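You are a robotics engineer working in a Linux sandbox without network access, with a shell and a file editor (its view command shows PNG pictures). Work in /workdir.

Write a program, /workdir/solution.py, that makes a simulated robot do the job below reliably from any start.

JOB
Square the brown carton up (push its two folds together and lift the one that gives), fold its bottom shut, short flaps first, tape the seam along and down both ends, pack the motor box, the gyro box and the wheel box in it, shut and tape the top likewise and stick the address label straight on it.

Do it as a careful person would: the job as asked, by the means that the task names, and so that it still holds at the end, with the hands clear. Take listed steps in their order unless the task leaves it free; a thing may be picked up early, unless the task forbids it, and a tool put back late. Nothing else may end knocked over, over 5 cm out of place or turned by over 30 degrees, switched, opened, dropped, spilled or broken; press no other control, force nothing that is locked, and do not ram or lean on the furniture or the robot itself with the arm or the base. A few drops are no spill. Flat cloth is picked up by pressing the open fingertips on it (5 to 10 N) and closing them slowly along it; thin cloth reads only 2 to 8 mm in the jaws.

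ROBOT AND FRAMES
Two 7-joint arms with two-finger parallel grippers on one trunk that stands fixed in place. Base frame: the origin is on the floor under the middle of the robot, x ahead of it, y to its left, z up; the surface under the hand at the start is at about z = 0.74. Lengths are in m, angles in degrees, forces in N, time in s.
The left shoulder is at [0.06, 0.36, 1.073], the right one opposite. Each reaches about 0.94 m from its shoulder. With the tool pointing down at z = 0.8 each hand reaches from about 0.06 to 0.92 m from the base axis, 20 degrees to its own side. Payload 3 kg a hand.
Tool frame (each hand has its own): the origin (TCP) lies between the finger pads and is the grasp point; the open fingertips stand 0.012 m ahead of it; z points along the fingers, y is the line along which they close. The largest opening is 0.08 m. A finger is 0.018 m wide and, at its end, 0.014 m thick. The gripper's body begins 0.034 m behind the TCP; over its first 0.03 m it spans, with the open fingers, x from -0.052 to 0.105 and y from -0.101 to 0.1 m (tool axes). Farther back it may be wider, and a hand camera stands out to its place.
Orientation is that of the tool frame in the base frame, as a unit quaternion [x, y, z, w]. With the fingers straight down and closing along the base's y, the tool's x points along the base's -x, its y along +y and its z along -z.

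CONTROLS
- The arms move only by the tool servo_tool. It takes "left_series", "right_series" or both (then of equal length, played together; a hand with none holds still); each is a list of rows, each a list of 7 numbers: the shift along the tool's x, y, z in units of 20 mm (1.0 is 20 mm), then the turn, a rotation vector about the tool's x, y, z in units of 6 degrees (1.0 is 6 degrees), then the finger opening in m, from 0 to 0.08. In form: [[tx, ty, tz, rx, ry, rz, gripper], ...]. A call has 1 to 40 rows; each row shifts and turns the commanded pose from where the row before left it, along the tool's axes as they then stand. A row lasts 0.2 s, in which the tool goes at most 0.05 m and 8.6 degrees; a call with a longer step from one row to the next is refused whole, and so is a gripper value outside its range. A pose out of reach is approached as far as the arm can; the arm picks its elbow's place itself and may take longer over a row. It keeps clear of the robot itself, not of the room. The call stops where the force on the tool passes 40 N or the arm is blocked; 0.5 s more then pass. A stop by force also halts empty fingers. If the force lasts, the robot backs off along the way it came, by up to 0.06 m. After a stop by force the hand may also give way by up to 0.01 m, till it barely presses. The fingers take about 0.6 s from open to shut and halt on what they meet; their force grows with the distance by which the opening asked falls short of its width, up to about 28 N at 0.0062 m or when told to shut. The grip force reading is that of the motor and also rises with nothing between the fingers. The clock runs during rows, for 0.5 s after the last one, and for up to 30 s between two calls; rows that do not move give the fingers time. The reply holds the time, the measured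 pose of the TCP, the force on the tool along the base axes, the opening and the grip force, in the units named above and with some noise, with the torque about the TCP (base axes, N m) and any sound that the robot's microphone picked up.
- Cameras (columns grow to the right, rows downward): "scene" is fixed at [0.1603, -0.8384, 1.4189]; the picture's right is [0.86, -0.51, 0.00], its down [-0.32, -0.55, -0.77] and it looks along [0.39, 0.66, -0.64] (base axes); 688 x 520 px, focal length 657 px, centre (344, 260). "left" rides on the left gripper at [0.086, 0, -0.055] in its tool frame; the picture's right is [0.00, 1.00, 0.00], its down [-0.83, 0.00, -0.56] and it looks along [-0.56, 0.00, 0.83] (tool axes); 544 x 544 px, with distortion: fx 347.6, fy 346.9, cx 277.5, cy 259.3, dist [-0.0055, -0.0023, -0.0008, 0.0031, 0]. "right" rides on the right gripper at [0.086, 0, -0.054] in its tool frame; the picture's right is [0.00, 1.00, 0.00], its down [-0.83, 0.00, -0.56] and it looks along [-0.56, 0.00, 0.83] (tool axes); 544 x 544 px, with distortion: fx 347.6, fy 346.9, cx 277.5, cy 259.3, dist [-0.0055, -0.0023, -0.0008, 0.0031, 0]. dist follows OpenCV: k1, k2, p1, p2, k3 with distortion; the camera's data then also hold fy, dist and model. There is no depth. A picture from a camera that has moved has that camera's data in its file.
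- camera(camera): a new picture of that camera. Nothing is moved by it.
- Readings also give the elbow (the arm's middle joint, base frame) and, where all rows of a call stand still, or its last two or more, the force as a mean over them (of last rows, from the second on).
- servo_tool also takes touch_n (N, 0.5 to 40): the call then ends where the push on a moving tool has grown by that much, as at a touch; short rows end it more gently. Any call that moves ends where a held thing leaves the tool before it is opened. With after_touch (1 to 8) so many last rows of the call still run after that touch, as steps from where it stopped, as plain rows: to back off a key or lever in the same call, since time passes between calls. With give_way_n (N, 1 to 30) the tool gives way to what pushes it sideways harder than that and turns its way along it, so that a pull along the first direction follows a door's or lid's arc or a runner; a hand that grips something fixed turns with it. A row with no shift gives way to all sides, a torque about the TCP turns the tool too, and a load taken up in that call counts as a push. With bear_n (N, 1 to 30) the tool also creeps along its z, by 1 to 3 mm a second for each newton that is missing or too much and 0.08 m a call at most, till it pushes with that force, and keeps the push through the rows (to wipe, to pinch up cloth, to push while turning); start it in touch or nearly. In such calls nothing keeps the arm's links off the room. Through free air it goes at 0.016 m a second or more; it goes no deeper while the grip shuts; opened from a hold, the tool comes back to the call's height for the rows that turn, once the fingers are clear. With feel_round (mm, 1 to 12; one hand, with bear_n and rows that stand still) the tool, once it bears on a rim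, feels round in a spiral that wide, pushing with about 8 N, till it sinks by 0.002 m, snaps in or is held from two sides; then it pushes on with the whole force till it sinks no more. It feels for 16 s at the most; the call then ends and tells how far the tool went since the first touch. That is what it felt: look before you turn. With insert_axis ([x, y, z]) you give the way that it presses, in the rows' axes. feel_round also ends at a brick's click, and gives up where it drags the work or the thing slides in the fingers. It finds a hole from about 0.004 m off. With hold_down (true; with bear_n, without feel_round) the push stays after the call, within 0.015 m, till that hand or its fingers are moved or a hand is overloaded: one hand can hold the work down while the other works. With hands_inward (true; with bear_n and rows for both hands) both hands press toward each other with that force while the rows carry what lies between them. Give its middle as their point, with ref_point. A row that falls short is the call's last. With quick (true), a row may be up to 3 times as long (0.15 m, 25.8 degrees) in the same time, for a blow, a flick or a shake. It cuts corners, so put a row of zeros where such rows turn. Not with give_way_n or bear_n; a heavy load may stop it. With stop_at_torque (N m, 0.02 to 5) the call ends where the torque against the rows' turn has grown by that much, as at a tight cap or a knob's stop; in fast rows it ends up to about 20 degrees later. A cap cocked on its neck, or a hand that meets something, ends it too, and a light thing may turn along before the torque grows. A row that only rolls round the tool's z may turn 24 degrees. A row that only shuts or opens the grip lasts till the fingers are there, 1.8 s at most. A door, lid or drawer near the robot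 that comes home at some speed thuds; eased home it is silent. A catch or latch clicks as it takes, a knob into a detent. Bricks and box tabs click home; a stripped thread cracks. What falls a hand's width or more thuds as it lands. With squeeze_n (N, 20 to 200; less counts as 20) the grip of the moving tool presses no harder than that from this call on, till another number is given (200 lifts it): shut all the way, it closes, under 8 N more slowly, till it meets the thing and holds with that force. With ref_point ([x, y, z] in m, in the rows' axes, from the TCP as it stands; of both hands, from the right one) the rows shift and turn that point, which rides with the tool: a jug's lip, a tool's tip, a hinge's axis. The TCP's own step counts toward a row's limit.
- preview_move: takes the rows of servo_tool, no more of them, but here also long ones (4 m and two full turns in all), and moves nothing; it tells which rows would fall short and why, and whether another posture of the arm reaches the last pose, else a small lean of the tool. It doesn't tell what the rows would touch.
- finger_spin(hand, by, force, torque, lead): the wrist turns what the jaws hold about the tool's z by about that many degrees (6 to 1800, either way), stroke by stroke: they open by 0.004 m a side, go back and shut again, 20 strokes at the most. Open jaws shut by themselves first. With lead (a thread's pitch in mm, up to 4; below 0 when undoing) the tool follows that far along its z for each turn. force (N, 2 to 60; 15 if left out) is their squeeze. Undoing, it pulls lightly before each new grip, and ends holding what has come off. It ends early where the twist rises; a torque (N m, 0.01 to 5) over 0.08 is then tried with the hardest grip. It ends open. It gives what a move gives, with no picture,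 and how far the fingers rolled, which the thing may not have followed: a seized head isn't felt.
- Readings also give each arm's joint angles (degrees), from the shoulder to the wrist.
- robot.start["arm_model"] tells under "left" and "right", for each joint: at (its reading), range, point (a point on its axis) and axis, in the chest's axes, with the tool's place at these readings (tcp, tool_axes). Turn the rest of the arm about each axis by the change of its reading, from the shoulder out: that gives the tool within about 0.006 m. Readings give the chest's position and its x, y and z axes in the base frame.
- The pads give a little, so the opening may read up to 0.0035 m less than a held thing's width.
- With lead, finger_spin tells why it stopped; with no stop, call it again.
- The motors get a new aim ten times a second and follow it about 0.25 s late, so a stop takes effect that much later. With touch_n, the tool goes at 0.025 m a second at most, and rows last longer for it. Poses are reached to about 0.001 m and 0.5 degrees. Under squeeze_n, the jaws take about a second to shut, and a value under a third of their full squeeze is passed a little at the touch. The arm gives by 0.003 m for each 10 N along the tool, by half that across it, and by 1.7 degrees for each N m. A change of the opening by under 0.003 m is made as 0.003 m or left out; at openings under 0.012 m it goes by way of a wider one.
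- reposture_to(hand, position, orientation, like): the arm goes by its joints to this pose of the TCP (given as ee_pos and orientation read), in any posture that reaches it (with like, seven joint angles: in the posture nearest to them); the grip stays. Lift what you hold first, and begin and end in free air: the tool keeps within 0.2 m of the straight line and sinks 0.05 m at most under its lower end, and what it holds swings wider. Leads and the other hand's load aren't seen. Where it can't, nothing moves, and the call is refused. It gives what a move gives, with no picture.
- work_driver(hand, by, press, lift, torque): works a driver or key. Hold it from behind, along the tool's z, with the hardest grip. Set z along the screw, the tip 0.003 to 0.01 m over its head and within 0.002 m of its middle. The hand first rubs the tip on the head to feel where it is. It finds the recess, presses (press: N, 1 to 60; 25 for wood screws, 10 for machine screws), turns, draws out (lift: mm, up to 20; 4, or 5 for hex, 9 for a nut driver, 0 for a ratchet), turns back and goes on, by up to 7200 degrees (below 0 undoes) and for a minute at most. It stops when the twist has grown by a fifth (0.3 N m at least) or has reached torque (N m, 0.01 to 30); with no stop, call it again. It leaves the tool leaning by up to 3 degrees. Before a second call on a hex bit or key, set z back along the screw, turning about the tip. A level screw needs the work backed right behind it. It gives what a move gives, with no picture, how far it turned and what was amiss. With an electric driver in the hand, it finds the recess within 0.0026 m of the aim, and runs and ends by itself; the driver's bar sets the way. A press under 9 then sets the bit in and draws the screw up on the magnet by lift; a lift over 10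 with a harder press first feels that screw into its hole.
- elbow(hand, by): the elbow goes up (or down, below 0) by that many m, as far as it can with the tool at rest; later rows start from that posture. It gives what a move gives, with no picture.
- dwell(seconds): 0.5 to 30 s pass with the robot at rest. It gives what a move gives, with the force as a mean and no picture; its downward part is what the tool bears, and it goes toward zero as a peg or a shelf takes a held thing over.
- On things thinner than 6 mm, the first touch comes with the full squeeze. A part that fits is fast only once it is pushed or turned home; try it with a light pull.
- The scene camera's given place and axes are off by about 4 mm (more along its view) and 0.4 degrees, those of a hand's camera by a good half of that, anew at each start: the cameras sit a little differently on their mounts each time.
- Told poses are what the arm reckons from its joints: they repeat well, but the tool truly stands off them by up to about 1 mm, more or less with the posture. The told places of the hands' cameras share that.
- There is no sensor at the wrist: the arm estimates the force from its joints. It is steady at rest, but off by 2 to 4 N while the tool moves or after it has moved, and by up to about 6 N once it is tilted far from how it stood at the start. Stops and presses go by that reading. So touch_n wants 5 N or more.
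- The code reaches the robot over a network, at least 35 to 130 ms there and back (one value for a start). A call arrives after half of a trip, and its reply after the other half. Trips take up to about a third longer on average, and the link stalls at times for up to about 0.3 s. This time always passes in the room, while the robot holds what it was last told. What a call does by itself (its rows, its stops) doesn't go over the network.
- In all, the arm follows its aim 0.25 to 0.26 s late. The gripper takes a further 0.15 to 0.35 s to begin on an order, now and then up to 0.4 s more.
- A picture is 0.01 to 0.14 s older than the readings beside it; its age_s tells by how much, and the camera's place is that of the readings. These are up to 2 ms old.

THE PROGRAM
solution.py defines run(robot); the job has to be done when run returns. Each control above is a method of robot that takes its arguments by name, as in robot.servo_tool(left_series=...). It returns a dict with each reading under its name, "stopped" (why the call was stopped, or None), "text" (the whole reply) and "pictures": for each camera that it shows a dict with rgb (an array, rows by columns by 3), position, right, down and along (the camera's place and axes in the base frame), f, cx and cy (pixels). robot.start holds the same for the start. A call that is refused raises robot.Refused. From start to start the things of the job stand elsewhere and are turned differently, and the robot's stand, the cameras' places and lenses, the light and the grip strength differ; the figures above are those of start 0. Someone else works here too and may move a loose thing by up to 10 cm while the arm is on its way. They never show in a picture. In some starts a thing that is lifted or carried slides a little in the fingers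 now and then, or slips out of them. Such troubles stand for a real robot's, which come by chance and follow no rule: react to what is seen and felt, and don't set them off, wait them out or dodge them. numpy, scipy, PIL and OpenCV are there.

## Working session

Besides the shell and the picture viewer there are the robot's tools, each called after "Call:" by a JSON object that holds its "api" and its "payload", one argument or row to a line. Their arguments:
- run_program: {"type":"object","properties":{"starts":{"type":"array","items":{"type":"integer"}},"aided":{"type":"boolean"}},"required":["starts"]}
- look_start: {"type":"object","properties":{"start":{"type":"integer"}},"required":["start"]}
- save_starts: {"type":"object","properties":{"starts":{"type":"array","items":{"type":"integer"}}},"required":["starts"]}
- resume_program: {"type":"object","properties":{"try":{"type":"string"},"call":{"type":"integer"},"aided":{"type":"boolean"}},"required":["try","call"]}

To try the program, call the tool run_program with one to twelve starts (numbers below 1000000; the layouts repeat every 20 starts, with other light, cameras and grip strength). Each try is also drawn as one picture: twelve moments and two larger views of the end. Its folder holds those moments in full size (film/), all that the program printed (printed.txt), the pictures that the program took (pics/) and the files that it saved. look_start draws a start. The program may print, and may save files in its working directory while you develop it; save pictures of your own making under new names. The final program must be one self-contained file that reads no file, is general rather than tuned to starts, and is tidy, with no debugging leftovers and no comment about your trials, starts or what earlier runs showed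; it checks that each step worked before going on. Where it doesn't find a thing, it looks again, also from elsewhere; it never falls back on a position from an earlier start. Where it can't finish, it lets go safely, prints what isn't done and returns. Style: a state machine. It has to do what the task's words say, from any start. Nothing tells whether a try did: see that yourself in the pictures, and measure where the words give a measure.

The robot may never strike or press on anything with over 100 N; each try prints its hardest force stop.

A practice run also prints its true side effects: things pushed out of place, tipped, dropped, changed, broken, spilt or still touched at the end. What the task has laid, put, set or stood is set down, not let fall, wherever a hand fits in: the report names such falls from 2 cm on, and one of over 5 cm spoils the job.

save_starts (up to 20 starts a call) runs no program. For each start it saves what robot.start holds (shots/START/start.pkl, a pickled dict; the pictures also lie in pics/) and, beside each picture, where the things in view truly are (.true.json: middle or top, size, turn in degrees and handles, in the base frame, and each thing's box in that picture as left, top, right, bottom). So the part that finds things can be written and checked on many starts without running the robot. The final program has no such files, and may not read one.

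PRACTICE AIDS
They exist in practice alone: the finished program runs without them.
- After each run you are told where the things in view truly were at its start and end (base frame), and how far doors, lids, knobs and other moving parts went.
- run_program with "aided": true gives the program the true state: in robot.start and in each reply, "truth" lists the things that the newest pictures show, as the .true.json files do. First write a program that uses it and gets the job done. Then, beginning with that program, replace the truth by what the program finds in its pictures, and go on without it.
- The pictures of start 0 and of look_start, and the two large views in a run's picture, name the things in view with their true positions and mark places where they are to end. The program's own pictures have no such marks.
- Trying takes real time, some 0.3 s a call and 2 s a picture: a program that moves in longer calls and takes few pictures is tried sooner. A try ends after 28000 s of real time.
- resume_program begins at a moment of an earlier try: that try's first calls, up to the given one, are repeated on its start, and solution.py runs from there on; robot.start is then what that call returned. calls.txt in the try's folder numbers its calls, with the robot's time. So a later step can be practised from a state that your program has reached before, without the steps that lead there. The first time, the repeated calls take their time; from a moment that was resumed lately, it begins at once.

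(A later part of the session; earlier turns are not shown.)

```bash
cd /workdir; cat src/e_room.py
```

```text
# ---------------------------------------------------------------- where there is room

def frame_points(low, high, step):
    """Points along the edges of a box."""
    lines = [np.linspace(a, b, math.ceil((b - a) / step) + 1) for a, b in zip(low, high)]
    points = np.stack(np.meshgrid(*lines), -1).reshape(-1, 3)
    return points[(np.isclose(points, low) | np.isclose(points, high)).sum(1) >= 2]


def hand_points(opening):
    return np.vstack([frame_points(low, high, max(0.016, 0.45 * np.subtract(high, low).min()))
                      for low, high in hand_parts(opening)])


def swept(frame, beats, opening):
    """The outlines of the hands at all those beats."""
    return np.vstack([(frame @ pose)(hand_points(opening)) for beat in beats for pose in beat.values()])


def underside(*clouds):
    """The lowest of those points in each small square of the table."""
    points = np.vstack(clouds)
    points = points[np.argsort(points[:, 2])]
    return points[np.unique(np.round(points[:, :2] / 0.008), axis=0, return_index=True)[1]]


def footprint(half_x, half_y):
    """Points on the table, closely along a rectangle's rim and more sparsely within."""
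    inner = np.meshgrid(span(-half_x, half_x, 0.025), span(-half_y, half_y, 0.025), [TABLE])
    return np.vstack([frame_points((-half_x, -half_y, TABLE), (half_x, half_y, TABLE), 0.01),
                      np.stack(inner, -1).reshape(-1, 3)])


def grid(xs, ys):
    """Shifts on the table, a centimetre apart, within those two ranges."""
    return np.stack(np.meshgrid(*(np.arange(low, high + 0.005, 0.01) for low, high in (xs, ys)), [0]), -1).reshape(-1, 3)


def level(pose):
    return place(*pose.p[:2], 0, pose.yaw)


def between(stops):
    """Poses close together on the way through those stops."""
    return [a.blend(b, share) for a, b in zip(stops, stops[1:])
            for share in span(0, 1, 1 / max(np.linalg.norm(b.p - a.p) / 0.012, a.angle_to(b) / 4, 1))]


class Block(NamedTuple):
    """An upright prism on the table: a rectangle about the pose, widened by a radius."""
    pose: Pose
    half: tuple
    top: float
    radius: float = 0.0

    def clearance(self, points, shifts=ORIGIN[None]):
        """How near those points come, for each of the shifts."""
        points = points[points[:, 2] < TABLE + self.top + ENOUGH]
        offsets = (points[:, :2] - self.pose.p[:2]) @ self.pose.R[:2, :2]
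        x, y = (np.abs(offsets[:, i] + shifts[:, :2] @ self.pose.R[:2, i:i + 1]) - self.half[i] for i in (0, 1))
        aside = np.hypot(np.maximum(x, 0), np.maximum(y, 0)) + np.minimum(np.maximum(x, y), 0) - self.radius
        above = points[:, 2] - TABLE - self.top
        distance = np.hypot(np.maximum(aside, 0), np.maximum(above, 0)) + np.minimum(np.maximum(aside, above), 0)
        return distance.min(1, initial=ENOUGH)

    def outline(self):
        return level(self.pose)(corners((*np.negative(self.half), TABLE), (*self.half, TABLE + self.top)))


class Plan(NamedTuple):
    way: list
    points: np.ndarray  # all that moves there, in the base frame
    score: float


class Slide(NamedTuple):
    """How to slide a thing along the table under the fingertips."""
    merit: float
    way: list
    touch: Pose  # the hand's pose in the thing's frame
    opening: float


ENOUGH, SCANT = 0.02, 0.006  # clearances: more than the one is no better, less than the other is a risk
SHIFT_COST = 0.009  # the clearance that it is worth to leave a box where it lies


def worth(clearance):
    return clearance + 3 * np.minimum(clearance - SCANT, 0)


class Room:
    """What stands on the table, as last seen, and the choice of places for the work."""

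    def __init__(self, front, left, leaflet, gun, feeder, boxes):
        self.front, self.left, self.leaflet = front, left, leaflet
        self.gun, self.feeder, self.boxes = gun, feeder, boxes
        self.right = gun.p[1] - 0.07
        self.sizes = dict(BOXES)  # as the boxes lie
        self.gun_away = False

    def box_shape(self, name):
        return box_shape(name, self.sizes[name])

    def box_blocks(self, but=None):
        return [Block(box, self.sizes[name][:2] / 2, self.sizes[name][2]) for name, box in self.boxes.items() if name != but]

    def clearance(self, points, shifts=ORIGIN[None], also=()):
        """How near those points come to anything but the boxes, for each of the shifts."""
        blocks = [Block(self.feeder, (0.059, 0.06), 0.077), Block(self.feeder @ place(-0.06, 0, 0), (0.023, 0.03), 0.079),
                  Block(place(0.6, self.right - 0.5, 0), (0.5, 0.5), 0.06), *also]
        if not self.gun_away:
            blocks += [Block(self.gun @ place(*ROLL), (0, 0), 0.058, ROLL_RADIUS),
                       Block(self.gun @ place(-0.035, 0, 0), (0.066, 0.012), 0.043),
                       Block(self.gun @ place(0.11, -0.02, 0), (0.097, 0.026), 0.058)]
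        facing = self.leaflet.R @ vec(-cos(LEAFLET_LEAN), 0, sin(LEAFLET_LEAN))
        ahead = ((points[points[:, 2] < LEAFLET_TOP + ENOUGH] - self.leaflet.p) @ facing).min(initial=1) + shifts @ facing
        return np.min([ahead] + [block.clearance(points, shifts) for block in blocks], 0)

    def on_table(self, points, shifts):
        """How far those points stay from the table's edges, for each of the shifts."""
        return np.minimum(points[:, 0].min() + shifts[:, 0] - self.front, self.left - points[:, 1].max() - shifts[:, 1])

    def judge(self, points, shifts, least, tidying):
        """The worth of the clearance; while tidying, a box in the way counts as the cost of shifting it."""
        least, cost = np.minimum(least, self.clearance(points, shifts)), 0
        for block in self.box_blocks():
            clear = block.clearance(points, shifts)
            shifted = tidying & (clear < SCANT)
            least, cost = np.where(shifted, least, np.minimum(least, clear)), cost + SHIFT_COST * shifted
        return worth(least) - cost

    def places(self, body, feet, shifts, yaws, dislike, tidying, count=1):
        """The best places for a body that stands on those feet."""
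        found = []
        for yaw in yaws:
            turn = twist(Z, yaw)
            score = self.judge(turn(body), shifts, self.on_table(turn(feet), shifts), tidying) - dislike(shifts, yaw)
            found += [(score[i], turn.shifted(shifts[i])) for i in np.argsort(-score)[:max(1, count // 4)]]
        found.sort(key=lambda entry: -entry[0])
        return [Plan([pose], pose(body), score) for score, pose in found[:count]]

    def place_to_square(self, flat, tidying=False):
        """The way of the flat carton to where both hands can get at its folds."""
        flat, sheet = level(flat), footprint(FLAT_LENGTH, FLAT_WIDTH)
        body = underside(sheet, swept(place(0, 0, TABLE), [beside_both_folds(), *backing_off(0.014)[:2]], 0.04))
        feet = np.vstack([footprint(FLAT_LENGTH - 0.01, 0.05), footprint(FLAT_LENGTH + 0.025, 0.03)])

        def dislike(shifts, yaw):
            x, y = shifts.T[:2]
            cramped = (np.maximum(0.44 + 0.002 * max(-95 - yaw, 0) - x, 0) + np.maximum(x - 0.6, 0)
                       + np.maximum(np.abs(y + 0.21) - 0.11, 0))
            effort = np.linalg.norm(shifts - flat.p, axis=1) + 0.002 * abs(wrap(yaw - flat.yaw))
            return 0.04 * effort + 0.3 * cramped + 4e-5 * max(abs(yaw - TIP_YAW) - 7, 0)

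        here, = self.places(body, feet, flat.p[None], [flat.yaw], dislike, tidying)
        plans = [Plan([], here.points, here.score + 0.002)] if -124 < flat.yaw < -36 else []
        lies_free = self.judge(flat(sheet), ORIGIN[None], SCANT, False)[0]
        for plan in self.places(body, feet, grid((0.42, 0.6), (-0.32, -0.1)), range(-122, -36, 5), dislike, tidying, 40):
            goal = plan.way[0]
            for way in ([goal], [Pose(goal.p, flat.R), goal], [Pose(flat.p, goal.R), goal]):
                trail = np.vstack([pose(sheet) for pose in between([flat, *way])])
                squeeze = self.judge(trail, ORIGIN[None], SCANT, False)[0] - lies_free
                plans.append(Plan(way, underside(plan.points, trail), plan.score + min(squeeze, 0) / 2 - 1e-4 * len(way)))
        return max(plans, key=lambda plan: plan.score)

    def place_to_tip(self, tube, tidying=False):
        """Where the tube is taken from the sides: as it lies, if that will do."""
        tube, sheet = level(tube), footprint(0.1, FLAT_WIDTH)
        body = underside(sheet, swept(place(0, 0, ON_SIDE), [tube_clamp(0), tube_clamp(0.018)], CLAMP_OPENING))
        dislike = lambda shifts, yaw: awkward_tip(shifts, yaw) + 0.02 * np.linalg.norm(shifts - tube.p, axis=1)
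        feet = sheet * vec(1, 0.5, 1)
        best, = self.places(body, feet, grid((0.45, 0.58), (-0.3, -0.06)), TIP_YAWS, dislike, tidying)
        here, = self.places(body, feet, tube.p[None], [tube.yaw], dislike, tidying)
        return here if here.score > best.score - 0.008 else best

    def place_to_stand(self, tidying=False):
        """Where the tube is stood on its top flaps and can be turned round."""
        body = underside(footprint(0.11, 0.08), circle(0.125) + TABLE * Z,
                         swept(place(0, 0, ON_FLAPS) @ twist(X, -90), [tube_clamp(0), tube_clamp(0.018)], CLAMP_OPENING))
        dislike = lambda shifts, yaw: awkward_tip(shifts, yaw) + 0.02 * np.linalg.norm(shifts - WORK_MIDDLE, axis=1)
        return self.places(body, circle(0.115), grid((0.45, 0.58), (-0.31, -0.06)), TIP_YAWS, dislike, tidying)[0]

    def bench(self, end, tidying=False):
        """Where the carton stands while that end is shut and taped."""
        carton = place(0, 0, ON_FLAPS if end == "bottom" else ON_BOTTOM)
        gun = np.vstack([ROLL + circle(ROLL_RADIUS) + side * 0.029 * Z for side in (-1, 1)] + [ROLLER + circle(0.012)])
        gun = np.vstack([gun, GUN_GRIP(hand_points(0.022))])
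        clouds = [footprint(0.1, 0.072), (carton @ gun_at(LENGTH + 0.028, LID - TAIL, FAR_LEAN))(gun)]
        if end == "bottom":
            clouds += [circle(0.125) + TABLE * Z,
                       swept(carton @ twist(Y, 180), [side_clamp(-45, 0), side_clamp(-45, 0.02)], 0.06)]
        else:
            beats = [side_clamp(30, 0), side_clamp(30, 0.02), on_long_flaps(-75), in_long_flaps(-85)]
            clouds += [swept(carton, beats, 0.06)]
        hand_work = [Block(self.gun, (0.04, 0.102), 0.0)]
        if end == "top":
            hand_work.append(Block(self.feeder @ place(-0.155, -0.015, 0), (0.095, 0.045), 0.0))
        left_wrist, gun_grip = across_seam(0)(-0.3 * Z), (self.gun @ GUN_GRIP).p
        right_wrist = gun_grip + 0.088 * unit((SHOULDER[RIGHT] - gun_grip) * (X + Y))

        def dislike(shifts, yaw):
            x, y = (shifts - WORK_MIDDLE).T[:2]
            spare = yaw - handy_yaw(shifts)
            askew = 0.0008 * np.maximum(np.abs(spare) - 2, 0) + 0.004 * np.maximum(-spare - (3 if end == "bottom" else 8), 0)
            near_end, handle_end, far_stack = (np.hypot(*(shifts + turned(Z, yaw) @ (ahead * X) - SHOULDER[hand]).T[:2])
                                               for hand, ahead in ((RIGHT, -LENGTH), (RIGHT, -0.34), (LEFT, 0.029)))
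            cramped = (np.maximum(0.35 - near_end, 0) + 0.3 * np.maximum(-0.045 - x, 0)
                       + (1 if end == "bottom" else 0.2) * np.maximum(0.163 - handle_end, 0))
            wrists_apart = np.hypot(*(shifts + turned(Z, yaw) @ left_wrist - right_wrist).T[:2])
            arms_crossed = (np.maximum(0.67 * x - 0.77 * y + 0.0036 * yaw - 0.175, 0)
                            + np.maximum((0.275 if end == "bottom" else 0.255) - wrists_apart, 0))
            stretched = np.maximum(far_stack - 0.775, 0)
            in_the_way = sum(ENOUGH - block.clearance(twist(Z, yaw)(clouds[0]), shifts) for block in hand_work)
            return askew + cramped + arms_crossed + 2 * stretched * (end == "top") + in_the_way + 0.03 * np.hypot(x, y)

        shifts = grid((0.45, 0.58), (-0.31, -0.05))
        return self.places(underside(*clouds), footprint(0.11, 0.08), shifts, range(-6, 28, 3), dislike, tidying)[0]

    def grasps(self, name, box, carton, shifts=ORIGIN[None]):
        """Both ways round to take that box, each with the hand's clearance for each of the shifts."""
        size, found = self.sizes[name], []
        for frame in (box, box @ twist(Z, 180)):
            hand = place(*frame.p[:2], TABLE + size[2] / 2, frame.yaw) @ box_grip(size)
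            clear = self.clearance(underside(hand(hand_points(size[1] + GRASP_SLACK))), shifts,
                                   self.box_blocks(name) + [open_carton(carton)])
            found.append((hand, clear - strain(LEFT, hand.shifted(shifts.mean(0))) - stretch(LEFT, hand, shifts)))
        return found

    def grasp(self, name, carton):
        hand, clear = max(self.grasps(name, self.boxes[name], carton), key=lambda grasp: grasp[1][0])
        return hand, clear[0]

    def box_in_the_way(self, flat):
        """Of the boxes that would hinder the work or cannot be taken, the first that has a good way out, and that slide."""
        square = self.place_to_square(flat, True)
        later = [self.place_to_tip([flat, *square.way][-1] @ TUBE_ON_FLAT, True), self.place_to_stand(True),
                 self.bench("bottom", True), self.bench("top", True)]
        needed, carton = np.vstack([plan.points for plan in later]), later[-1].way[0]
        sheet = level(flat)(footprint(FLAT_LENGTH, FLAT_WIDTH))
        hindering = [name for name, block in zip(self.boxes, self.box_blocks())
                     if min(block.clearance(needed)[0], self.grasp(name, carton)[1] + 0.002) < SCANT
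                     or block.clearance(square.points)[0] < min(SCANT, block.clearance(sheet)[0] - 0.002)]
        keep_clear, obstacle = underside(needed, square.points), Block(flat, (FLAT_LENGTH, FLAT_WIDTH), 0.011)
        slides = [(name, slide) for name in hindering if (slide := self.shift_of(name, carton, keep_clear, obstacle))]
        return max(slides, key=lambda entry: min(entry[1].merit, ENOUGH), default=None)

    def box_hemmed_in(self, name, carton):
        """How to shift that box, if it cannot be taken where it lies."""
        if self.grasp(name, carton)[1] < SCANT / 2:
            return self.shift_of(name, carton, level(carton)(footprint(0.1, 0.072)), open_carton(carton))
        return None

    def shift_of(self, name, carton, keep_clear, obstacle):
        """The way to slide a box to where it is out of the way and can be taken, with the touch and opening for it."""
        size, box = self.sizes[name], level(self.boxes[name])
        body, blocks = footprint(*size[:2] / 2), self.box_blocks(name) + [obstacle]
        shifts = grid((box.p[0] - 0.16, box.p[0] + 0.16), (box.p[1] - 0.08, box.p[1] + 0.16))

        def clearance(turn):
            return np.min([self.clearance(turn(body), shifts, blocks), self.on_table(turn(body), shifts),
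                           Block(turn, size[:2] / 2, size[2]).clearance(keep_clear, -shifts),
                           np.maximum(*(clear for _, clear in self.grasps(name, turn, carton, shifts)))], 0)

        return self.best_slide(LEFT, box, body, size, blocks, shifts, clearance)

    def gun_hemmed_in(self, rest, gun, carton):
        """How to drag the fallen gun, if it cannot be taken as it is. Dragged sideways, a standing gun tips over."""
        gun, take = level(gun), at_handle_end(rest).shifted(TABLE * Z)
        body, hand = underside(GUN_RESTS[rest](GUN_OUTLINE) + TABLE * Z), underside(take(hand_points(GUN_OPENING)))
        blocks, width = self.box_blocks() + [shut_carton(carton)], 0.09 if rest in LYING else 0.04
        shifts = np.vstack([gun.p, grid((gun.p[0] - 0.2, gun.p[0] + 0.12), (gun.p[1] - 0.2, gun.p[1] + 0.12))[::3]])

        def promise(turn, shifts):
            if rest not in LYING:
                return np.abs(gun.inverse()(shifts)[:, 1]) - 0.08
            hands = [turn.shifted(shift) @ take for shift in shifts]
            awkward = [strain(RIGHT, pose) + apart(pose, within_reach(RIGHT, pose)) for pose in hands]
            return self.clearance(turn(hand), shifts, blocks) - awkward

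        def clearance(turn):
            follows_turn = ENOUGH + np.linalg.norm(shifts - gun.p, axis=1) - turn.angle_to(gun) / 300
            return np.min([self.clearance(turn(body), shifts, blocks), self.on_table(circle(0.04), shifts),
                           promise(turn, shifts), follows_turn], 0)

        if promise(twist(Z, gun.yaw), shifts[:1])[0] < SCANT / 2:
            top = vec(width, width, GUN_RESTS[rest](ROLL_RIMS)[:, 2].max())
            return self.best_slide(RIGHT, gun, body, top, blocks, shifts, clearance)
        return None

    def best_slide(self, hand, start, body, top, blocks, shifts, clearance):
        """The way to slide a body to where the clearance for its turn is good, with the touch on its top and the opening."""
        touches = [(touch, opening, underside(touch(hand_points(opening)))) for touch, opening in touches_on(top)]
        goals, options = [], []
        for by in range(-90, 91, 15):
            turn = twist(Z, start.yaw + by)
            score = worth(clearance(turn)) - 0.06 * np.linalg.norm(shifts - start.p, axis=1) - 5e-5 * abs(by)
            goals += [(score[i], turn.shifted(shifts[i])) for i in np.argsort(-score)[:6]]
        lies_free = min(self.clearance(start(body), also=blocks)[0], SCANT)
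        for score, goal in goals:
            way = [start, *between([start, goal])]
            trail = self.clearance(np.vstack([pose(body) for pose in way]), also=blocks)[0] - lies_free
            for touch, opening, outline in touches:
                clear = self.clearance(np.vstack([pose(outline) for pose in way[::3] + way[-1:]]), also=blocks)[0]
                if clear > SCANT / 2:
                    clear -= max(strain(hand, pose @ touch) + stretch(hand, pose @ touch)[0] for pose in (start, goal))
                    merit = score + 10 * min(trail, 0) + worth(min(clear, 0.01)) + 0.04 * opening - 0.01 * touch.R[2, 2]
                    options.append(Slide(merit, [start, goal], touch, opening))
        return max(options, key=lambda option: option.merit, default=None)


GUN_OUTLINE = np.vstack([ROLL_RIMS, frame_points(HANDLE[0], HANDLE[-1], 0.015),
                         frame_points((0.13, -0.044, -0.028), (0.203, -0.02, 0.028), 0.015)])
WORK_MIDDLE = vec(0.52, -0.17, 0)
TIP_YAW = -92  # of the tube when it is tipped
TIP_YAWS = TIP_YAW - 6, TIP_YAW, TIP_YAW + 6
TUBE_ON_FLAT = place(-0.03, 0, ON_SIDE - TABLE)


def handy_yaw(points):
    """The yaw of a seam there from which on the right arm has room for the gun at its near end."""
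    x, y = (points - WORK_MIDDLE).T[:2]
    return 16 - 115 * x + 55 * y - 180 * y ** 2


def awkward_tip(shifts, yaw):
    """How much the wrists are cramped when they tip the tube there."""
    x, y = shifts.T[:2]
    outside = np.maximum(0.47 - x, 0) + np.maximum(x - 0.58, 0) + np.maximum(np.abs(y + 0.17) - 0.12, 0)
    return 0.4 * outside + 0.0015 * np.maximum(np.abs(yaw - TIP_YAW - 35 * (y + 0.19)) - 6, 0)


def strain(hand, pose):
    """A cost, as a loss of clearance, for a wrist far from the middle of its range."""
    angle = abs(wrist_angle(hand, pose)[0] - WRIST_MIDDLE)
    return 1e-5 * angle + 0.002 * max(angle - 135, 0)


def stretch(hand, pose, shifts=ORIGIN[None]):
    """By how much the arm would have to reach too far, for each of the shifts."""
    return np.maximum(np.linalg.norm(pose(WRIST) + shifts - SHOULDER[hand], axis=1) - STRETCHED, 0)


def open_carton(carton):
    return Block(carton, (0.102, 0.128), 0.16)


def shut_carton(carton):
    return Block(carton, (0.102, 0.075), carton.p[2] + LID + 0.003 - TABLE)
```

```bash
cd /workdir; cat src/f_job.py
```

```text
# ---------------------------------------------------------------- the job

def station(x, z, lean, lever=0.0):
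    return vec(x, z, lean, lever)


class Roller:
    """Leads the tape gun's roller over the carton and learns from its touch where it truly is.

    A station tells where the roller is, how the gun leans, and by what angle the hand is turned on beyond that.
    That levers the handle in the jaws, which is the only way to press hard enough on an end wall.
    """

    def __init__(self, arms, carton, grip, start):
        self.arms, self.carton, self.grip, self.station = arms, carton, grip, station(*start)
        self.skew = np.clip(handy_yaw(carton.p) - carton.yaw, 0, 12)
        self.slid = 0.0  # how much farther the gun sticks out of the hand than it should
        self.gap = arms.gap(RIGHT)
        self.lever = np.interp(arms.reading[RIGHT + "_finger_force"], (20, 29), (17, 6))

    def go(self, *stops):
        stops = [station(*stop) for stop in stops]
        way = [self.carton @ gun_at(x, z, lean, self.skew) @ self.grip.shifted(-self.slid * X) @ twist(Z, lever)
               for x, z, lean, lever in close_stations(self.station, *stops)]
        self.station = stops[-1]
        self.arms.persist({RIGHT: way + way[-1:]}, tries=2)

    def give(self):
        """How far the roller stays behind its aim, in the carton's axes."""
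        roller = self.grip.inverse()(ROLLER)
        return (self.arms.pose(RIGHT)(roller) - self.arms.aim[RIGHT](roller)) @ self.carton.R

    def bear(self, give):
        """Presses the roller on the lid till the arm and the jaws together give by that much."""
        for _ in range(7):
            levered = (self.arms.gap(RIGHT) - self.gap) / FINGER_WIDTH
            excess = self.give()[2] + levered * abs((gun_at(*self.station[:3]) @ self.grip).p[0] - self.station[0]) - give
            if abs(excess) < 0.001:
                return
            self.slid += np.clip(excess, -0.0055, 0.012) / cos(self.station[2])
            self.go(self.station + station(-0.0015, 0, 0))
        raise Trouble("the roller did not find the lid")

    def roll_on_wall(self, x, start, stop, lean):
        """Rolls from start to stop on an end wall, ever harder till the tape is heard to unwind."""
        for _ in range(3):
            self.go((x, start, lean, np.sign(x) * (self.lever - 4)))
            self.arms.heard = ""
            self.go((x, stop, lean, np.sign(x) * self.lever))
            if "rip" in self.arms.heard:
                return
            self.lever += 4
        raise Trouble("the tape did not stick")

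    def climb(self, goal):
        """Leads the roller over the far edge to that x: upward while it is held back, else onward."""
        for _ in range(14):
            if self.give()[0] > 0.003:
                self.slid += 0.003
                self.go(self.station)
            elif self.station[0] > goal:
                self.go(self.station - station(0.004, 0, 0))
            else:
                return
        raise Trouble("the roller did not get over the edge")

    def cut(self):
        """Tips the gun forward till its blade is heard to part the tape."""
        x, z, lean, lever = self.station
        self.arms.heard = ""
        for by in range(8, 29, 4):
            self.go((x, z - 0.0004 * (by + 2), lean + by, lever - by / 8))
            if "snap" in self.arms.heard:
                return
        raise Trouble("the tape was not cut")

    def leave(self):
        """Takes the gun off the carton, up and to the right."""
        x, z, lean, _ = self.station
        clear = x + math.copysign(0.022, x) * (z < LID)
        self.go((clear, z, lean), (clear, LID + 0.05, 0.6 * lean), (np.clip(x, -LENGTH, LENGTH), LID + 0.08, 0))
        self.arms.shift([RIGHT], vec(-x, -0.15, 0))


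STEPS = ("square the carton up", "fold the bottom shut", "tape the bottom", *(f"pack the {name}" for name in BOXES),
         "fold the top shut", "tape the top", "stick the label on")
MOST_TROUBLES = 5  # in one state at one stage of the job


class Job:
    """The state machine. A state looks, checks the step before it, does its own and returns the next state.

    After trouble the job goes on with self.fallback, which is the same state unless that has named another.
    """

    def __init__(self, robot):
        self.arms = Arms(robot)
        self.mount_errors = dict.fromkeys(HANDS, ORIGIN)
        self.whites = dict.fromkeys(HANDS)
        self.room = self.flat = self.tube = self.shear = self.carton = self.flaps = self.bench = self.fallback = None
        self.floor = 0.0  # how much higher the left hand has found the table
        self.end = "bottom"
        self.stacks = {-1: 0.0, 1: 0.0}  # of boxes at the carton's near and far ends
        self.done = set()
        self.visits, self.troubles = Counter(), Counter()
        self.visit = 0

    def run(self):
        state = self.survey
        while state:
            state = self.step(state)
        self.let_go()
        undone = [step for step in STEPS if step not in self.done]
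        if self.room and self.room.gun_away:
            undone.append("put the tape gun back")
        print("Not done: " + ", ".join(undone) + "." if undone else "The job is done.")

    def step(self, state):
        stage = state.__name__, self.end, sum(step.startswith("pack") for step in self.done)
        self.visits[stage] += 1
        self.visit, self.fallback = self.visits[stage], state
        try:
            return state()
        except (Trouble, ValueError) as trouble:
            print(f"{state.__name__}: {trouble}")
            self.troubles[stage] += 1
            return self.fallback if self.troubles[stage] < MOST_TROUBLES else None

    def let_go(self):
        """Sets down what a hand still holds and takes the hands away."""
        with suppress(Trouble):
            self.arms.set_down(HANDS)
        with suppress(Trouble):
            self.arms.park()

    # -- looking

    def picture(self, hand):
        arms = self.arms
        arms.dwell(0.5)
        view = View(arms.robot.camera(camera=hand)["pictures"][hand], arms.pose(hand), arms.gap(hand), self.whites[hand])
        self.whites[hand] = view.white
        return view.correct(self.mount_errors[hand])

    def look(self, viewpoints):
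        self.arms.set_down(viewpoints)
        self.arms.travel({hand: within_reach(hand, pose) for hand, pose in viewpoints.items()}, opening=0.08)
        return [self.picture(hand) for hand in viewpoints]

    def overview(self):
        """Views of the whole table, by the hands in turn, and from elsewhere at each visit."""
        aside = (0, 0.05, -0.05)[(self.visit - 1) % 3]
        return [view for x, elevation in ((0.45, 84), (0.66, 78))
                for view in self.look({hand: viewpoint(vec(x, y + aside, TABLE), 180, elevation, 0.5)
                                       for hand, y in ((LEFT, 0.06), (RIGHT, -0.34))})]

    def search(self, name, shapes, ys):
        """The key of the shape in which a thing has come to rest beside the carton, and its pose."""
        room = self.room

        def of_table(views):
            self.arms.park()
            return [view.without_floor(room.front, room.left) for view in views]

        def likeliest(views, xs, ys):
            carton = map(self.carton, carton_shape(self.carton.p[2] - TABLE, 0, self.flaps.values()))
            for part in [*carton, *(block.outline() for block in room.box_blocks(name))]:
                for view in views:
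                    view.hide(part)
            return find_likeliest(views, shapes, xs, ys)

        views = of_table(self.overview())
        self.carton, self.flaps = find_carton(views, self.carton, self.flaps)
        x, y, _ = likeliest(views, (room.front, room.leaflet.p[0] + 0.05), ys)[1].p
        views = [view for attempt in range(3) for view in self.look({LEFT if y > -0.15 else RIGHT: above((x, y), attempt)})]
        return likeliest(of_table(views), (x - 0.1, x + 0.1), (y - 0.1, y + 0.1))

    def seek(self, viewpoints, finder):
        """What the finder sees from the first of a few viewpoints that shows it."""
        for attempt in range(2):
            with suppress(Unseen):
                return finder(self.look(viewpoints(attempt)))
        return finder(self.look(viewpoints(2)))

    def see(self, hand, shape, last_seen):
        return self.seek(lambda attempt: {hand: above(last_seen(shape.mark), attempt)},
                         lambda views: find_near(views, shape, last_seen))

    def see_flat(self):
        self.flat = self.seek(lambda attempt: {RIGHT: above(self.flat.p + 0.03 * X, attempt)}, find_flat)
        return self.flat

    def see_tube(self):
        guess = self.tube
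        self.tube, self.shear = self.seek(lambda attempt: around(guess, attempt), lambda views: find_tube(views, guess))
        return self.tube

    def see_carton(self):
        for _ in range(2):
            guess = self.carton
            self.carton, self.flaps = self.seek(lambda attempt: around(guess, attempt),
                                                lambda views: find_carton(views, guess, self.flaps))
            if apart(guess, self.carton) < 0.04:
                break
        return self.carton

    def check(self, condition, trouble, fallback):
        if not condition:
            self.fallback = fallback
            raise Trouble(trouble)

    # -- moving

    def work(self, frame, beats, **options):
        return self.arms.move(at(frame, beats), **options)

    def reach(self, frame, beat, **options):
        self.arms.travel({hand: frame @ pose for hand, pose in beat.items()}, **options)

    def carry(self, frames, beat, **options):
        """Moves a frame through those poses while the hands keep their places in it."""
        self.arms.move({hand: [frame @ pose for frame in frames] for hand, pose in beat.items()}, **options)

    def check_clamp(self):
        expect(self.arms.squeeze() > 0.002, "the carton is not between the hands", Lost)

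    def slide(self, hand, way, touch):
        """From just above, presses the fingertips on a thing and draws it along; touch is the hand's pose in its frame."""
        self.carry([way[0].shifted(0.003 * Z)], {hand: touch}, step=0.012)
        self.carry([way[0].shifted(-0.004 * Z)], {hand: touch}, step=0.003)
        self.arms.persist({hand: [frame.shifted(-0.004 * Z) @ touch for frame in between(way)]}, step=0.009)
        self.arms.shift([hand], 0.04 * Z, step=0.015)

    def shift_box(self, name, slide):
        _, way, touch, opening = slide
        self.arms.travel({LEFT: (way[0] @ touch).shifted(0.05 * Z)}, opening=opening)
        find_again([self.picture(LEFT)], self.room.box_shape(name), self.room.boxes[name])
        self.slide(LEFT, way, touch)
        self.room.boxes[name] = self.see(LEFT, self.room.box_shape(name), way[-1])

    # -- states: making ready

    def survey(self):
        views = self.overview()
        for hand, own in zip(HANDS, (views[0::2], views[1::2])):
            error = find_mount_error(own)
            self.mount_errors[hand] = self.mount_errors[hand] + error
            for view in own:
                view.correct(error)
        front, left = find_table(views)
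        self.flat = find_flat(views)
        self.room = Room(front, left, find_leaflet(views, front), find(views, GUN, WORK_X, (-0.7, -0.2)),
                         find(views, FEEDER, WORK_X, (-0.25, 0.35)),
                         {name: find(views, box_shape(name, size), WORK_X, (-0.3, 0.35)) for name, size in BOXES.items()})
        self.arms.park()
        return self.make_room

    def make_room(self):
        self.fallback = self.survey
        shift = self.visit <= 6 and self.room.box_in_the_way(self.flat)
        if not shift:
            self.arms.park([LEFT])
            return self.place_flat
        self.shift_box(*shift)
        return self.make_room

    def place_flat(self):
        self.fallback = self.survey
        flat = self.see_flat()
        way = [level(flat), *self.room.place_to_square(flat).way]
        if apart(flat, way[-1]) < 0.004 and flat.angle_to(way[-1]) < 2 or self.visit > 6:
            return self.square_up
        touch = Pose(vec(0, 0, TABLE + 0.023), turned(Z, -way[0].blend(way[-1], 0.5).yaw) @ DOWN)
        self.arms.travel({RIGHT: (way[0] @ touch).shifted(0.05 * Z)}, opening=0.08)
        find_again([self.picture(RIGHT)], FLAT, flat, 0.025)
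        last = way[-1].p - way[-2].p
        beyond = place(*(way[-1].p + last * 0.003 / max(np.linalg.norm(last), 0.003)),
                       way[-1].yaw + np.clip(wrap(way[-1].yaw - way[0].yaw), -3, 3))
        self.slide(RIGHT, way + [beyond], touch)
        self.flat = way[-1].shifted(TABLE * Z)
        return self.place_flat

    # -- states: squaring the carton and standing it up

    def square_up(self):
        flat = self.flat
        self.fallback = self.survey
        self.reach(flat.shifted(0.05 * Z), beside_both_folds(), opening=0.04)
        find_again([self.picture(hand) for hand in HANDS], FLAT, flat)
        self.work(flat.shifted(0.008 * Z), [beside_both_folds()], step=0.02)
        self.work(flat, [beside_both_folds()], step=0.003)
        self.work(flat, [{LEFT: backstop(-0.007)}], step=0.0015, touch_n=6)
        self.floor = (flat.inverse() @ self.arms.aim[LEFT]).p[2] - backstop().p[2] + 0.0003
        return self.open_up(flat, FLAT_ANGLE)

    def square_again(self):
        """Takes the folds up again at the angle at which the walls have stayed."""
        angle, self.fallback = 90 - self.shear, self.place_tube
        flat = level(self.tube) @ place(WIDTH * (1 - cos(angle)) - riding(angle)[0], 0, TABLE)
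        self.arms.park()
        self.reach(flat.shifted(0.14 * Z), beside_both_folds(angle), opening=0.04)
        self.work(flat, [beside_both_folds(angle)], step=0.012)
        self.work(flat, [beside_both_folds(angle, 0.006)], step=0.004)
        return self.open_up(flat, angle)

    def open_up(self, flat, start):
        """Pushes the folds together, lifts the right one and leans the tube past square, since it springs back."""
        arms = self.arms
        self.tube, self.fallback = flat @ TUBE_ON_FLAT, self.place_tube
        try:
            self.work(flat, [at_both_folds(start, self.floor)], step=0.004)
            for first, last, step in ((FLAT_ANGLE, 48, 2), (48, 58, 1), (58, 68, 1), (68, 98, 2)):
                if last > start:
                    beats = [at_both_folds(angle, self.floor) for angle in span(max(first, start), last, step)]
                    arms.persist(at(flat, beats), tries=4)
            self.work(flat, backing_off(self.floor + 0.014), step=0.03)
            self.work(flat, [{LEFT: on_top_wall(99, rise)[LEFT]} for rise in (0.02, 0.001)], step=0.006)
            self.work(flat, [on_top_wall(angle) for angle in span(99, OVERBEND, 2)])
            arms.dwell(10)
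            self.work(flat, [on_top_wall(angle, 0.008 * ramp(angle, 125, 95)) for angle in span(OVERBEND, 95, 4)])
< truncated lines 322-493 >
...nd + ROLLER_RADIUS, top, 12, 3), (end + 0.007, top + 0.013, 15))
        roller.climb(end - 0.009)
        roller.go((end - 0.013, top + 0.0065, 15))
        roller.bear(0.0042)
        roller.go((end - 0.075, top + 0.0065, 15))
        self.work(carton, [{LEFT: across_seam(0.05)}], step=0.015)
        way = [across_seam(0.05).shifted(0.1 * Y), beside_seam(0.04).shifted(0.04 * Y), beside_seam(0.01)]
        self.work(carton, [{LEFT: pose} for pose in way], opening=0.08)
        self.work(carton, [{LEFT: beside_seam(-0.009)}], step=0.005)
        roller.go((-0.03, top + 0.007, -10), (-end + 0.025, top + 0.0055, -38), (-end + 0.012, top + 0.0055, -46))
        roller.bear(0.0046)
        roller.go((-end + 0.002, top + 0.0055, -50), (-end - 0.007, top + 0.009, -55), (-end - 0.017, top + 0.004, -55),
                  (-end - 0.015, top - 0.006, -55), (-end - 0.006, top - 0.01, -55, -1))
        roller.roll_on_wall(-end - 0.008, top - 0.018, top - TAIL + 0.004, -55)
        roller.cut()

    def put_gun_back(self):
        arms, gun = self.arms, self.room.gun
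        if arms.holds(RIGHT):
            arms.travel({RIGHT: gun_raised(gun, GUN_GRIP)[-1]}, height=1.1)
            grip = find_gun_grip(self.picture(RIGHT)) if self.visit < 3 else GUN_GRIP
            way = gun_raised(gun, grip.shifted(-0.008 * X))[::-1]
            arms.move({RIGHT: way[:-2]}, step=0.012)
            arms.move({RIGHT: way[-2:]}, step=0.004, touch_n=15)
            arms.grip(RIGHT, GUN_OPENING)
            arms.shift([RIGHT], 0.08 * Z)
        self.flaps, self.fallback = dict.fromkeys(FLAPS, 90), self.find_gun
        arms.park([LEFT])
        find_again(self.look({RIGHT: above(gun(ROLL))}), GUN, gun, 0.03)
        self.room.gun_away = False
        return self.check_tape

    def find_gun(self):
        """Looks for the gun that has slipped away, and brings it a step nearer to lying in its place."""
        room, shapes = self.room, {rest: fallen_gun_shape(rest) for rest in GUN_RESTS}
        rest, gun = self.search(GUN.name, shapes, (room.right - 0.15, 0))
        lies = gun @ GUN_RESTS[rest]
        if max(math.dist(lies(point), room.gun(point)) for point in (ORIGIN, ROLL)) < 0.035 and lies.angle_to(room.gun) < 20:
            room.gun, room.gun_away = lies, False
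            return self.check_tape
        self.check(self.visit < 10, "the tape gun cannot be brought back", self.check_tape)
        shift = room.gun_hemmed_in(rest, gun, self.carton)
        if shift:
            self.drag_gun(shift)
        else:
            self.check(rest in LYING, "the tape gun is out of reach", self.check_tape)
            self.lift_gun(gun @ at_handle_end(rest))
            self.lay_gun_down()
        return self.find_gun

    def drag_gun(self, slide):
        arms, (_, way, touch, opening) = self.arms, slide
        self.reach(way[0].shifted(0.08 * Z), {RIGHT: touch}, opening=opening)
        self.work(way[0].shifted(0.025 * Z), [{RIGHT: touch}], step=0.01)
        self.work(way[0].shifted(-0.015 * Z), [{RIGHT: touch}], step=0.0015, touch_n=6)
        pressing = way[0].inverse() @ arms.aim[RIGHT].shifted(-0.002 * Z)
        arms.persist({RIGHT: [frame @ pressing for frame in way[:1] + between(way)]}, tries=4, step=0.004, bear_n=10)
        arms.settle([RIGHT])

    def lift_gun(self, hand):
        """Lifts the gun by the end of its handle, so that it swings down between the fingers and hangs above the carton."""
        arms = self.arms
        arms.travel({RIGHT: hand.shifted(0.1 * Z)}, opening=GUN_OPENING)
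        arms.move({RIGHT: [hand]}, step=0.01)
        arms.grip(RIGHT, 0, squeeze_n=LIGHT_SQUEEZE)
        expect(arms.holds(RIGHT), "the tape gun was missed")
        rises = 0.2, self.carton.p[2] + 0.4 - hand.p[2]
        arms.move({RIGHT: [within_reach(RIGHT, hand.shifted(rise * Z)) for rise in rises]}, step=0.015)

    def lay_gun_down(self):
        """Swings the hanging gun's nose forward, sets it on the table and lowers the handle into its place."""
        arms, home, shifts = self.arms, self.room.gun, laying_down()
        ahead = -shifts[-1][0]
        swing = [within_reach(RIGHT, home @ over_handle_end(ahead, 0.31, lean)) for lean in (30, 55, 30, 0)]
        arms.travel({RIGHT: swing[-1]}, height=arms.aim[RIGHT].p[2])
        arms.move({RIGHT: swing}, turn=5)
        self.work(home, [{RIGHT: over_handle_end(ahead, 0.2, 0)}], touch_n=6)
        rise = arms.aim[RIGHT].p[2] - home.p[2]
        way = [over_handle_end(ahead + x, rise + z, 0) for x, _, z in shifts] + [over_handle_end(0, 0.003, 12)]
        self.work(home, [{RIGHT: pose} for pose in way], step=0.01)
        arms.grip(RIGHT, GUN_OPENING)

    def check_tape(self):
        carton = self.see_carton()
        taped = any(is_taped([view for viewpoints in facing_ends(carton, attempt) for view in self.look(viewpoints)], carton)
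                    for attempt in range(3))
        shut = min(self.flaps.values()) > 70
        self.check(taped and shut, "the tape does not hold the seam from end to end", self.hold_shut)
        self.done.add(f"tape the {self.end}")
        return self.turn_over if self.end == "bottom" else self.take_label

    # -- states: packing

    def turn_over(self):
        arms = self.arms
        carton = self.see_carton() if self.visit > 1 else self.carton
        upright, goal = carton @ twist(Y, 180), self.room.bench("top").way[0].shifted(ON_BOTTOM * Z)
        lifted, high = carton.shifted(0.1 * Z), place(0.53, -0.17, 0.985, 10)
        arms.park()
        arms.reposture(LEFT, upright.shifted(0.17 * Z) @ side_clamp(-25, 0.05)[LEFT], WRIST_ACROSS)
        self.reach(upright.shifted(0.07 * Z), side_clamp(-30, 0.04), opening=0.06, height=0)
        with arms.undone_on_trouble():
            self.work(upright, [side_clamp(-45, 0.02)], step=0.02)
            self.work(upright, [side_clamp(-45, -0.006)], step=0.004)
            self.carry([pose @ twist(Y, 180) for pose in (lifted, high)], side_clamp(-45, -0.006), step=0.015)
            self.check_clamp()
            self.work(high @ twist(Y, 180), [side_clamp(lean, -0.006) for lean in span(-45, -1, 5)])
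            self.carry([high @ twist(Y, angle) for angle in span(-180, 0, 6)], side_clamp(-1, -0.006))
            self.work(high, [side_clamp(lean, -0.006) for lean in span(0, 30, 5)])
            self.check_clamp()
            self.carry([goal.shifted(rise * Z) for rise in (0.13, 0.02)], side_clamp(30, -0.006), step=0.015)
            self.work(goal, [side_clamp(30, -0.006)], step=0.004)
        self.carton, self.flaps, self.end, self.fallback = goal, dict.fromkeys(FLAPS, 0), "top", self.splay
        self.work(goal, [side_clamp(30, 0.02)], step=0.006)
        self.work(goal.shifted(0.16 * Z), [side_clamp(30, 0.06)])
        arms.park()
        return self.splay

    def splay(self):
        """Bends the long top flaps outward, so that a hand fits between them."""
        arms, carton = self.arms, self.see_carton()
        arms.park()
        self.reach(carton, in_long_flaps(16, 0.05), opening=0.06)
        with arms.undone_on_trouble():
            self.work(carton, [in_long_flaps(16)], step=0.01)
            self.work(carton, [in_long_flaps(angle) for angle in span(16, -85, 6)])
        arms.dwell(5)
        self.flaps.update(left=-47, right=-47)
        self.work(carton, [in_long_flaps(angle) for angle in span(-85, -15, 10)] + [in_long_flaps(-15, 0.07)])
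        return self.pack

    def pack(self):
        arms, room, carton = self.arms, self.room, self.see_carton()
        self.check(max(self.flaps["left"], self.flaps["right"]) < -25, "a long flap did not stay open", self.splay)
        name = next(iter(room.boxes))
        size, shape, self.fallback = room.sizes[name], room.box_shape(name), self.find_box
        end = min(self.stacks, key=lambda end: max(self.stacks[end] + size[2], STACK))
        arms.park()
        room.boxes[name] = self.see(LEFT, shape, room.boxes[name])
        shift = self.visit <= 3 and room.box_hemmed_in(name, carton)
        if shift:
            self.shift_box(name, shift)
        arms.travel({LEFT: room.grasp(name, carton)[0].shifted(0.06 * Z)}, opening=size[1] + GRASP_SLACK)
        room.boxes[name] = find_again([self.picture(LEFT)], shape, room.boxes[name])
        hand, clear = room.grasp(name, carton)
        body = (hand.inverse() @ room.boxes[name])(corners(-size / 2, size / 2))
        with arms.undone_on_trouble():
            arms.move({LEFT: [hand.shifted(0.03 * Z), hand]}, step=0.012)
            arms.grip(LEFT, 0, squeeze_n=BOX_SQUEEZE)
            self.check_width(name, arms.gap(LEFT) + 0.002)
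            if clear < SCANT / 2:
                carton, _ = find_carton(self.look({RIGHT: from_the_right(carton)}), carton, self.flaps)
                arms.park([RIGHT])
            arms.travel({LEFT: carton @ in_carton(end, 0.17)}, height=0.96)
            slipped = find_slip(self.picture(LEFT), name, body, [X, Z])(body)
            slid, sunk = (slipped - body)[:, 0].mean(), slipped[:, 2].max() - body[:, 2].max()
            expect(abs(slid) < 0.016 and sunk < 0.02, f"the {name} has slid in the fingers")
            spot, top = carton @ place(end * np.clip(slid, -0.008, 0.008), 0, 0), FLOOR + self.stacks[end] + size[2]
            self.work(spot, [{LEFT: in_carton(end, max(0.06, top + 0.04))}], step=0.02)
            self.work(spot, [{LEFT: in_carton(end, max(top + max(sunk - 0.005, 0), 0.002))}], step=0.005, touch_n=15)
            expect(arms.aim[LEFT].p[2] - carton.p[2] < SHORT_HINGE + sunk, f"the {name} does not go in")
        arms.grip(LEFT, size[1] + 0.006)
        self.work(spot, [{LEFT: in_carton(end, 0.16)}], step=0.02)
        lies = (carton @ in_carton(end, top + 0.004))(body)
        expect(self.picture(LEFT).shows(name, lies), f"the {name} is not in the carton")
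        return self.packed(name, end, size[2])

    def check_width(self, name, felt):
        """A miss may show that the box rests on another face: the jaws shut above it, or feel what seemed its height."""
        length, width, height = self.room.sizes[name]
        if abs(felt - width) > 0.005:
            if height > width:
                self.room.sizes[name], self.fallback = BOXES[name], self.pack
            elif abs(felt - height) < 0.003:
                self.room.sizes[name], self.fallback = vec(length, height, width), self.pack
            raise Trouble(f"the {name} was missed")

    def packed(self, name, end, height):
        del self.room.boxes[name]
        self.stacks[end] += height
        self.done.add(f"pack the {name}")
        return self.pack if self.room.boxes else self.fold_short_flaps

    def find_box(self):
        """Looks for the box that is due; if it has slipped away, it may lie in the carton or on another of its faces."""
        room, carton = self.room, self.see_carton()
        name = next(iter(room.boxes))
        self.arms.park([LEFT])
        with suppress(Unseen):
            return self.packed(name, find_in_carton(self.look({RIGHT: above(carton.p)}), name, carton), STACK)
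        sizes = [vec(*np.delete(BOXES[name], up), BOXES[name][up]) for up in range(3)]
        shapes = {up: box_shape(name, size) for up, size in enumerate(sizes)}
        up, room.boxes[name] = self.search(name, shapes, (room.gun.p[1] + 0.1, room.left))
        room.sizes[name] = sizes[up]
        return self.pack

    # -- states: the label

    def take_label(self):
        """Lifts the label's overhanging end on the lower finger before the jaws shut, so that they don't shove it away."""
        arms, room = self.arms, self.room
        arms.park()
        room.feeder = self.see(LEFT, FEEDER, room.feeder)
        label = find_label([self.picture(LEFT)], room.feeder)
        farthest = (-0.09, 0.2), (-0.08, 0.05), (-0.07, 0), (-0.025, 0), (-0.02, 0.1)
        arms.begin(LEFT, [label @ on_label(x, z, 36) for x, z in farthest], POINTING_AHEAD[min(self.visit - 1, 2):])
        self.work(label, [{LEFT: on_label(-0.075, 0.05, 38)}], opening=0.06)
        close = find_label([self.picture(LEFT)], room.feeder)
        expect(apart(label, close) < 0.012, "the label has moved")
        label = label.blend(close, 0.5)
        with arms.undone_on_trouble():
            self.work(label, [{LEFT: on_label(-0.065, 0.003, 38)}], opening=0.024, step=0.015)
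            self.work(label, [{LEFT: on_label(-0.03, 0.003, 38)}], step=0.006)
        self.work(label, [{LEFT: on_label(-0.031, 0.018, 38)}], step=0.003)
        arms.grip(LEFT, 0)
        self.work(label, [{LEFT: on_label(-0.028, 0.045, 38)}, {LEFT: on_label(-0.02, 0.09, 38)}], step=0.006)
        expect(not self.picture(LEFT).shows("white", label(LABEL / 2 + 0.015 * X)), "the label stayed on the feeder")
        return self.stick_label

    def stick_label(self):
        """Lays the label's free end on the lid."""
        spot = self.carton @ LABEL_ON_CARTON
        self.reach(spot, {LEFT: on_label(-0.011, 0.09, 42)}, height=1.0)
        way = ((-0.011, 0.063, 42), (-0.021, 0.05, 45), (-0.028, 0.035, 49), (-0.0314, 0.021, 52))
        self.work(spot, [{LEFT: on_label(*stop)} for stop in way], step=0.004)
        return self.release_label

    def release_label(self):
        """Holds the label's free end down with the right hand while the left lets go."""
        arms, spot = self.arms, self.carton @ LABEL_ON_CARTON
        arms.travel({RIGHT: spot @ label_press(0.06, 0.05, 35)}, opening=0.02, height=1.0)
        self.work(spot, [{RIGHT: label_press(0.03, 0.012, 35)}], step=0.01)
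        self.work(spot, [{RIGHT: label_press(0.03, -0.004, 35)}], step=0.004)
        arms.grip(LEFT, 0.008)
        self.fallback = self.press_label
        self.work(spot, [{LEFT: on_label(-0.045, 0.024, 52)}, {LEFT: on_label(-0.07, 0.03, 52)}], step=0.004)
        way = on_label(-0.085, 0.05, 52).shifted(0.05 * Y), on_label(-0.085, 0.1, 52).shifted(0.17 * Y)
        self.work(spot, [{LEFT: pose} for pose in way], step=0.02)
        self.work(spot, [{RIGHT: label_press(0.03, 0.03, 35)}], step=0.01)
        return self.press_label

    def press_label(self):
        spot = self.carton @ LABEL_ON_CARTON
        self.arms.park([LEFT])
        self.reach(spot, {RIGHT: label_press(0.033, 0.03)}, opening=0.02, height=0)
        for x in (0.033, 0.011, -0.011, -0.033):
            self.work(spot, [{RIGHT: label_press(x, z)} for z in (0.012, -0.0035, -0.0035, 0.012)], step=0.004)
        self.arms.park()
        return self.check_label

    def check_label(self):
        spot = self.see_carton() @ LABEL_ON_CARTON
        self.arms.park([LEFT])
        self.fallback = self.take_label
        label = self.seek(lambda attempt: {RIGHT: above(spot.p, attempt)},
                          lambda views: fit_shape(views, STUCK_LABEL, [spot.p], spot.yaw + span(-90, 90, 6)))
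        self.check(abs(wrap(label.yaw - spot.yaw, 180)) < 8, "the label is crooked", None)
        self.done.add("stick the label on")
        return None


def run(robot):
    Job(robot).run()
```

```bash
cd /workdir; cat tmp/far.py; grep -n -i leaflet src/*.py; cat dev/build.sh dev/final.sh
```

```text
import runpy,os,pickle,time,sys
os.chdir('/tmp'); G=runpy.run_path('/workdir/solution.py'); globals().update({k:v for k,v in G.items() if k!='print'})
c=pickle.load(open('/workdir/runs/153_start344/ck_267_pack.pkl','rb')); J=unplain(c['job']); room=J['room']; carton=J['carton']
print('feeder',room.feeder.p,room.feeder.yaw,'leaflet',room.leaflet.p,room.leaflet.yaw,'left',room.left)
for a in range(-90,91,30):
  for r in (0.06,0.1):
    x,y=0.774+r*cos(a),0.15+r*sin(a); room.boxes['gyro box']=place(x,y,0.753,80)
    if room.clearance(level(room.boxes['gyro box'])(footprint(0.03,0.021)))[0]<0: continue
    g=room.grasp('gyro box',carton); s=room.box_hemmed_in('gyro box',carton)
    print('%.3f %.3f'%(x,y),'grasp %.3f stretch %.3f'%(g[1],stretch(LEFT,g[0])[0]),s and ('goal',s.way[-1].p[:2],round(s.way[-1].yaw),'z',np.round((s.way[0]@s.touch).R[:,2],2),'stretch %.3f'%stretch(LEFT,s.way[0]@s.touch)[0],'merit %.3f'%s.merit))
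src/a_base.py:152:LEAFLET_LEAN, LEAFLET_TOP = 29.5, TABLE + 0.265
src/d_eyes.py:310:def find_leaflet(views, front):
src/d_eyes.py:311:    """The line of shadow at the foot of the leaflet that stands behind the work; its x runs across that line."""
src/d_eyes.py:321:        raise Unseen("leaflet")
src/e_room.py:96:    def __init__(self, front, left, leaflet, gun, feeder, boxes):
src/e_room.py:97:        self.front, self.left, self.leaflet = front, left, leaflet
src/e_room.py:117:        facing = self.leaflet.R @ vec(-cos(LEAFLET_LEAN), 0, sin(LEAFLET_LEAN))
src/e_room.py:118:        ahead = ((points[points[:, 2] < LEAFLET_TOP + ENOUGH] - self.leaflet.p) @ facing).min(initial=1) + shifts @ facing
src/f_job.py:175:        x, y, _ = likeliest(views, (room.front, room.leaflet.p[0] + 0.05), ys)[1].p
src/f_job.py:253:        self.room = Room(front, left, find_leaflet(views, front), find(views, GUN, WORK_X, (-0.7, -0.2)),
#!/bin/bash
cd /workdir; echo "$@" > dev/stop
cat src/a_base.py src/b_arms.py src/c_moves.py src/d_eyes.py src/e_room.py src/f_job.py dev/harness.py dev/ctruth.py dev/truth.py dev/extra.py > solution.py; python3 -m py_compile solution.py
OMP_NUM_THREADS=1 python3 -c "import runpy,os; os.chdir('/tmp'); runpy.run_path('/workdir/solution.py')" || echo BUILD BROKEN
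#!/bin/bash
cd /workdir; cat src/a_base.py src/b_arms.py src/c_moves.py src/d_eyes.py src/e_room.py src/f_job.py > solution.py
OMP_NUM_THREADS=1 python3 -c "import runpy,os; os.chdir('/tmp'); runpy.run_path('/workdir/solution.py')" || echo BUILD BROKEN
python3 - <<'P'
import ast,collections,re
s=open('/workdir/solution.py').read(); t=ast.parse(s); used=collections.Counter(); defs=[]
for n in ast.walk(t):
    if isinstance(n,ast.Name) and isinstance(n.ctx,ast.Load): used[n.id]+=1
    if isinstance(n,ast.Attribute) and isinstance(n.ctx,ast.Load): used[n.attr]+=1
    if isinstance(n,(ast.FunctionDef,ast.ClassDef)): defs.append(n.name)
    if isinstance(n,ast.Name) and isinstance(n.ctx,ast.Store): defs.append(n.id)
    if isinstance(n,ast.Attribute) and isinstance(n.ctx,ast.Store): defs.append(n.attr)
    if isinstance(n,ast.alias): defs.append(n.asname or n.name)
print('unused:',sorted({d for d in defs if not used[d] and not d.startswith('_')}))
for n in ast.walk(t):
    if isinstance(n,ast.FunctionDef):
        loads={m.id for m in ast.walk(n) if isinstance(m,ast.Name) and isinstance(m.ctx,ast.Load)}
        st={m.id for m in ast.walk(n) if isinstance(m,ast.Name) and isinstance(m.ctx,ast.Store)}|{a.arg for a in n.args.args}
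        u=st-loads-{'_','self'}
        if u: print('unused in',n.name,u)
L=s.split('\n'); print(len(L),'lines; longest',max(map(len,L)),'; over 130:',sum(len(l)>130 for l in L))
P
```

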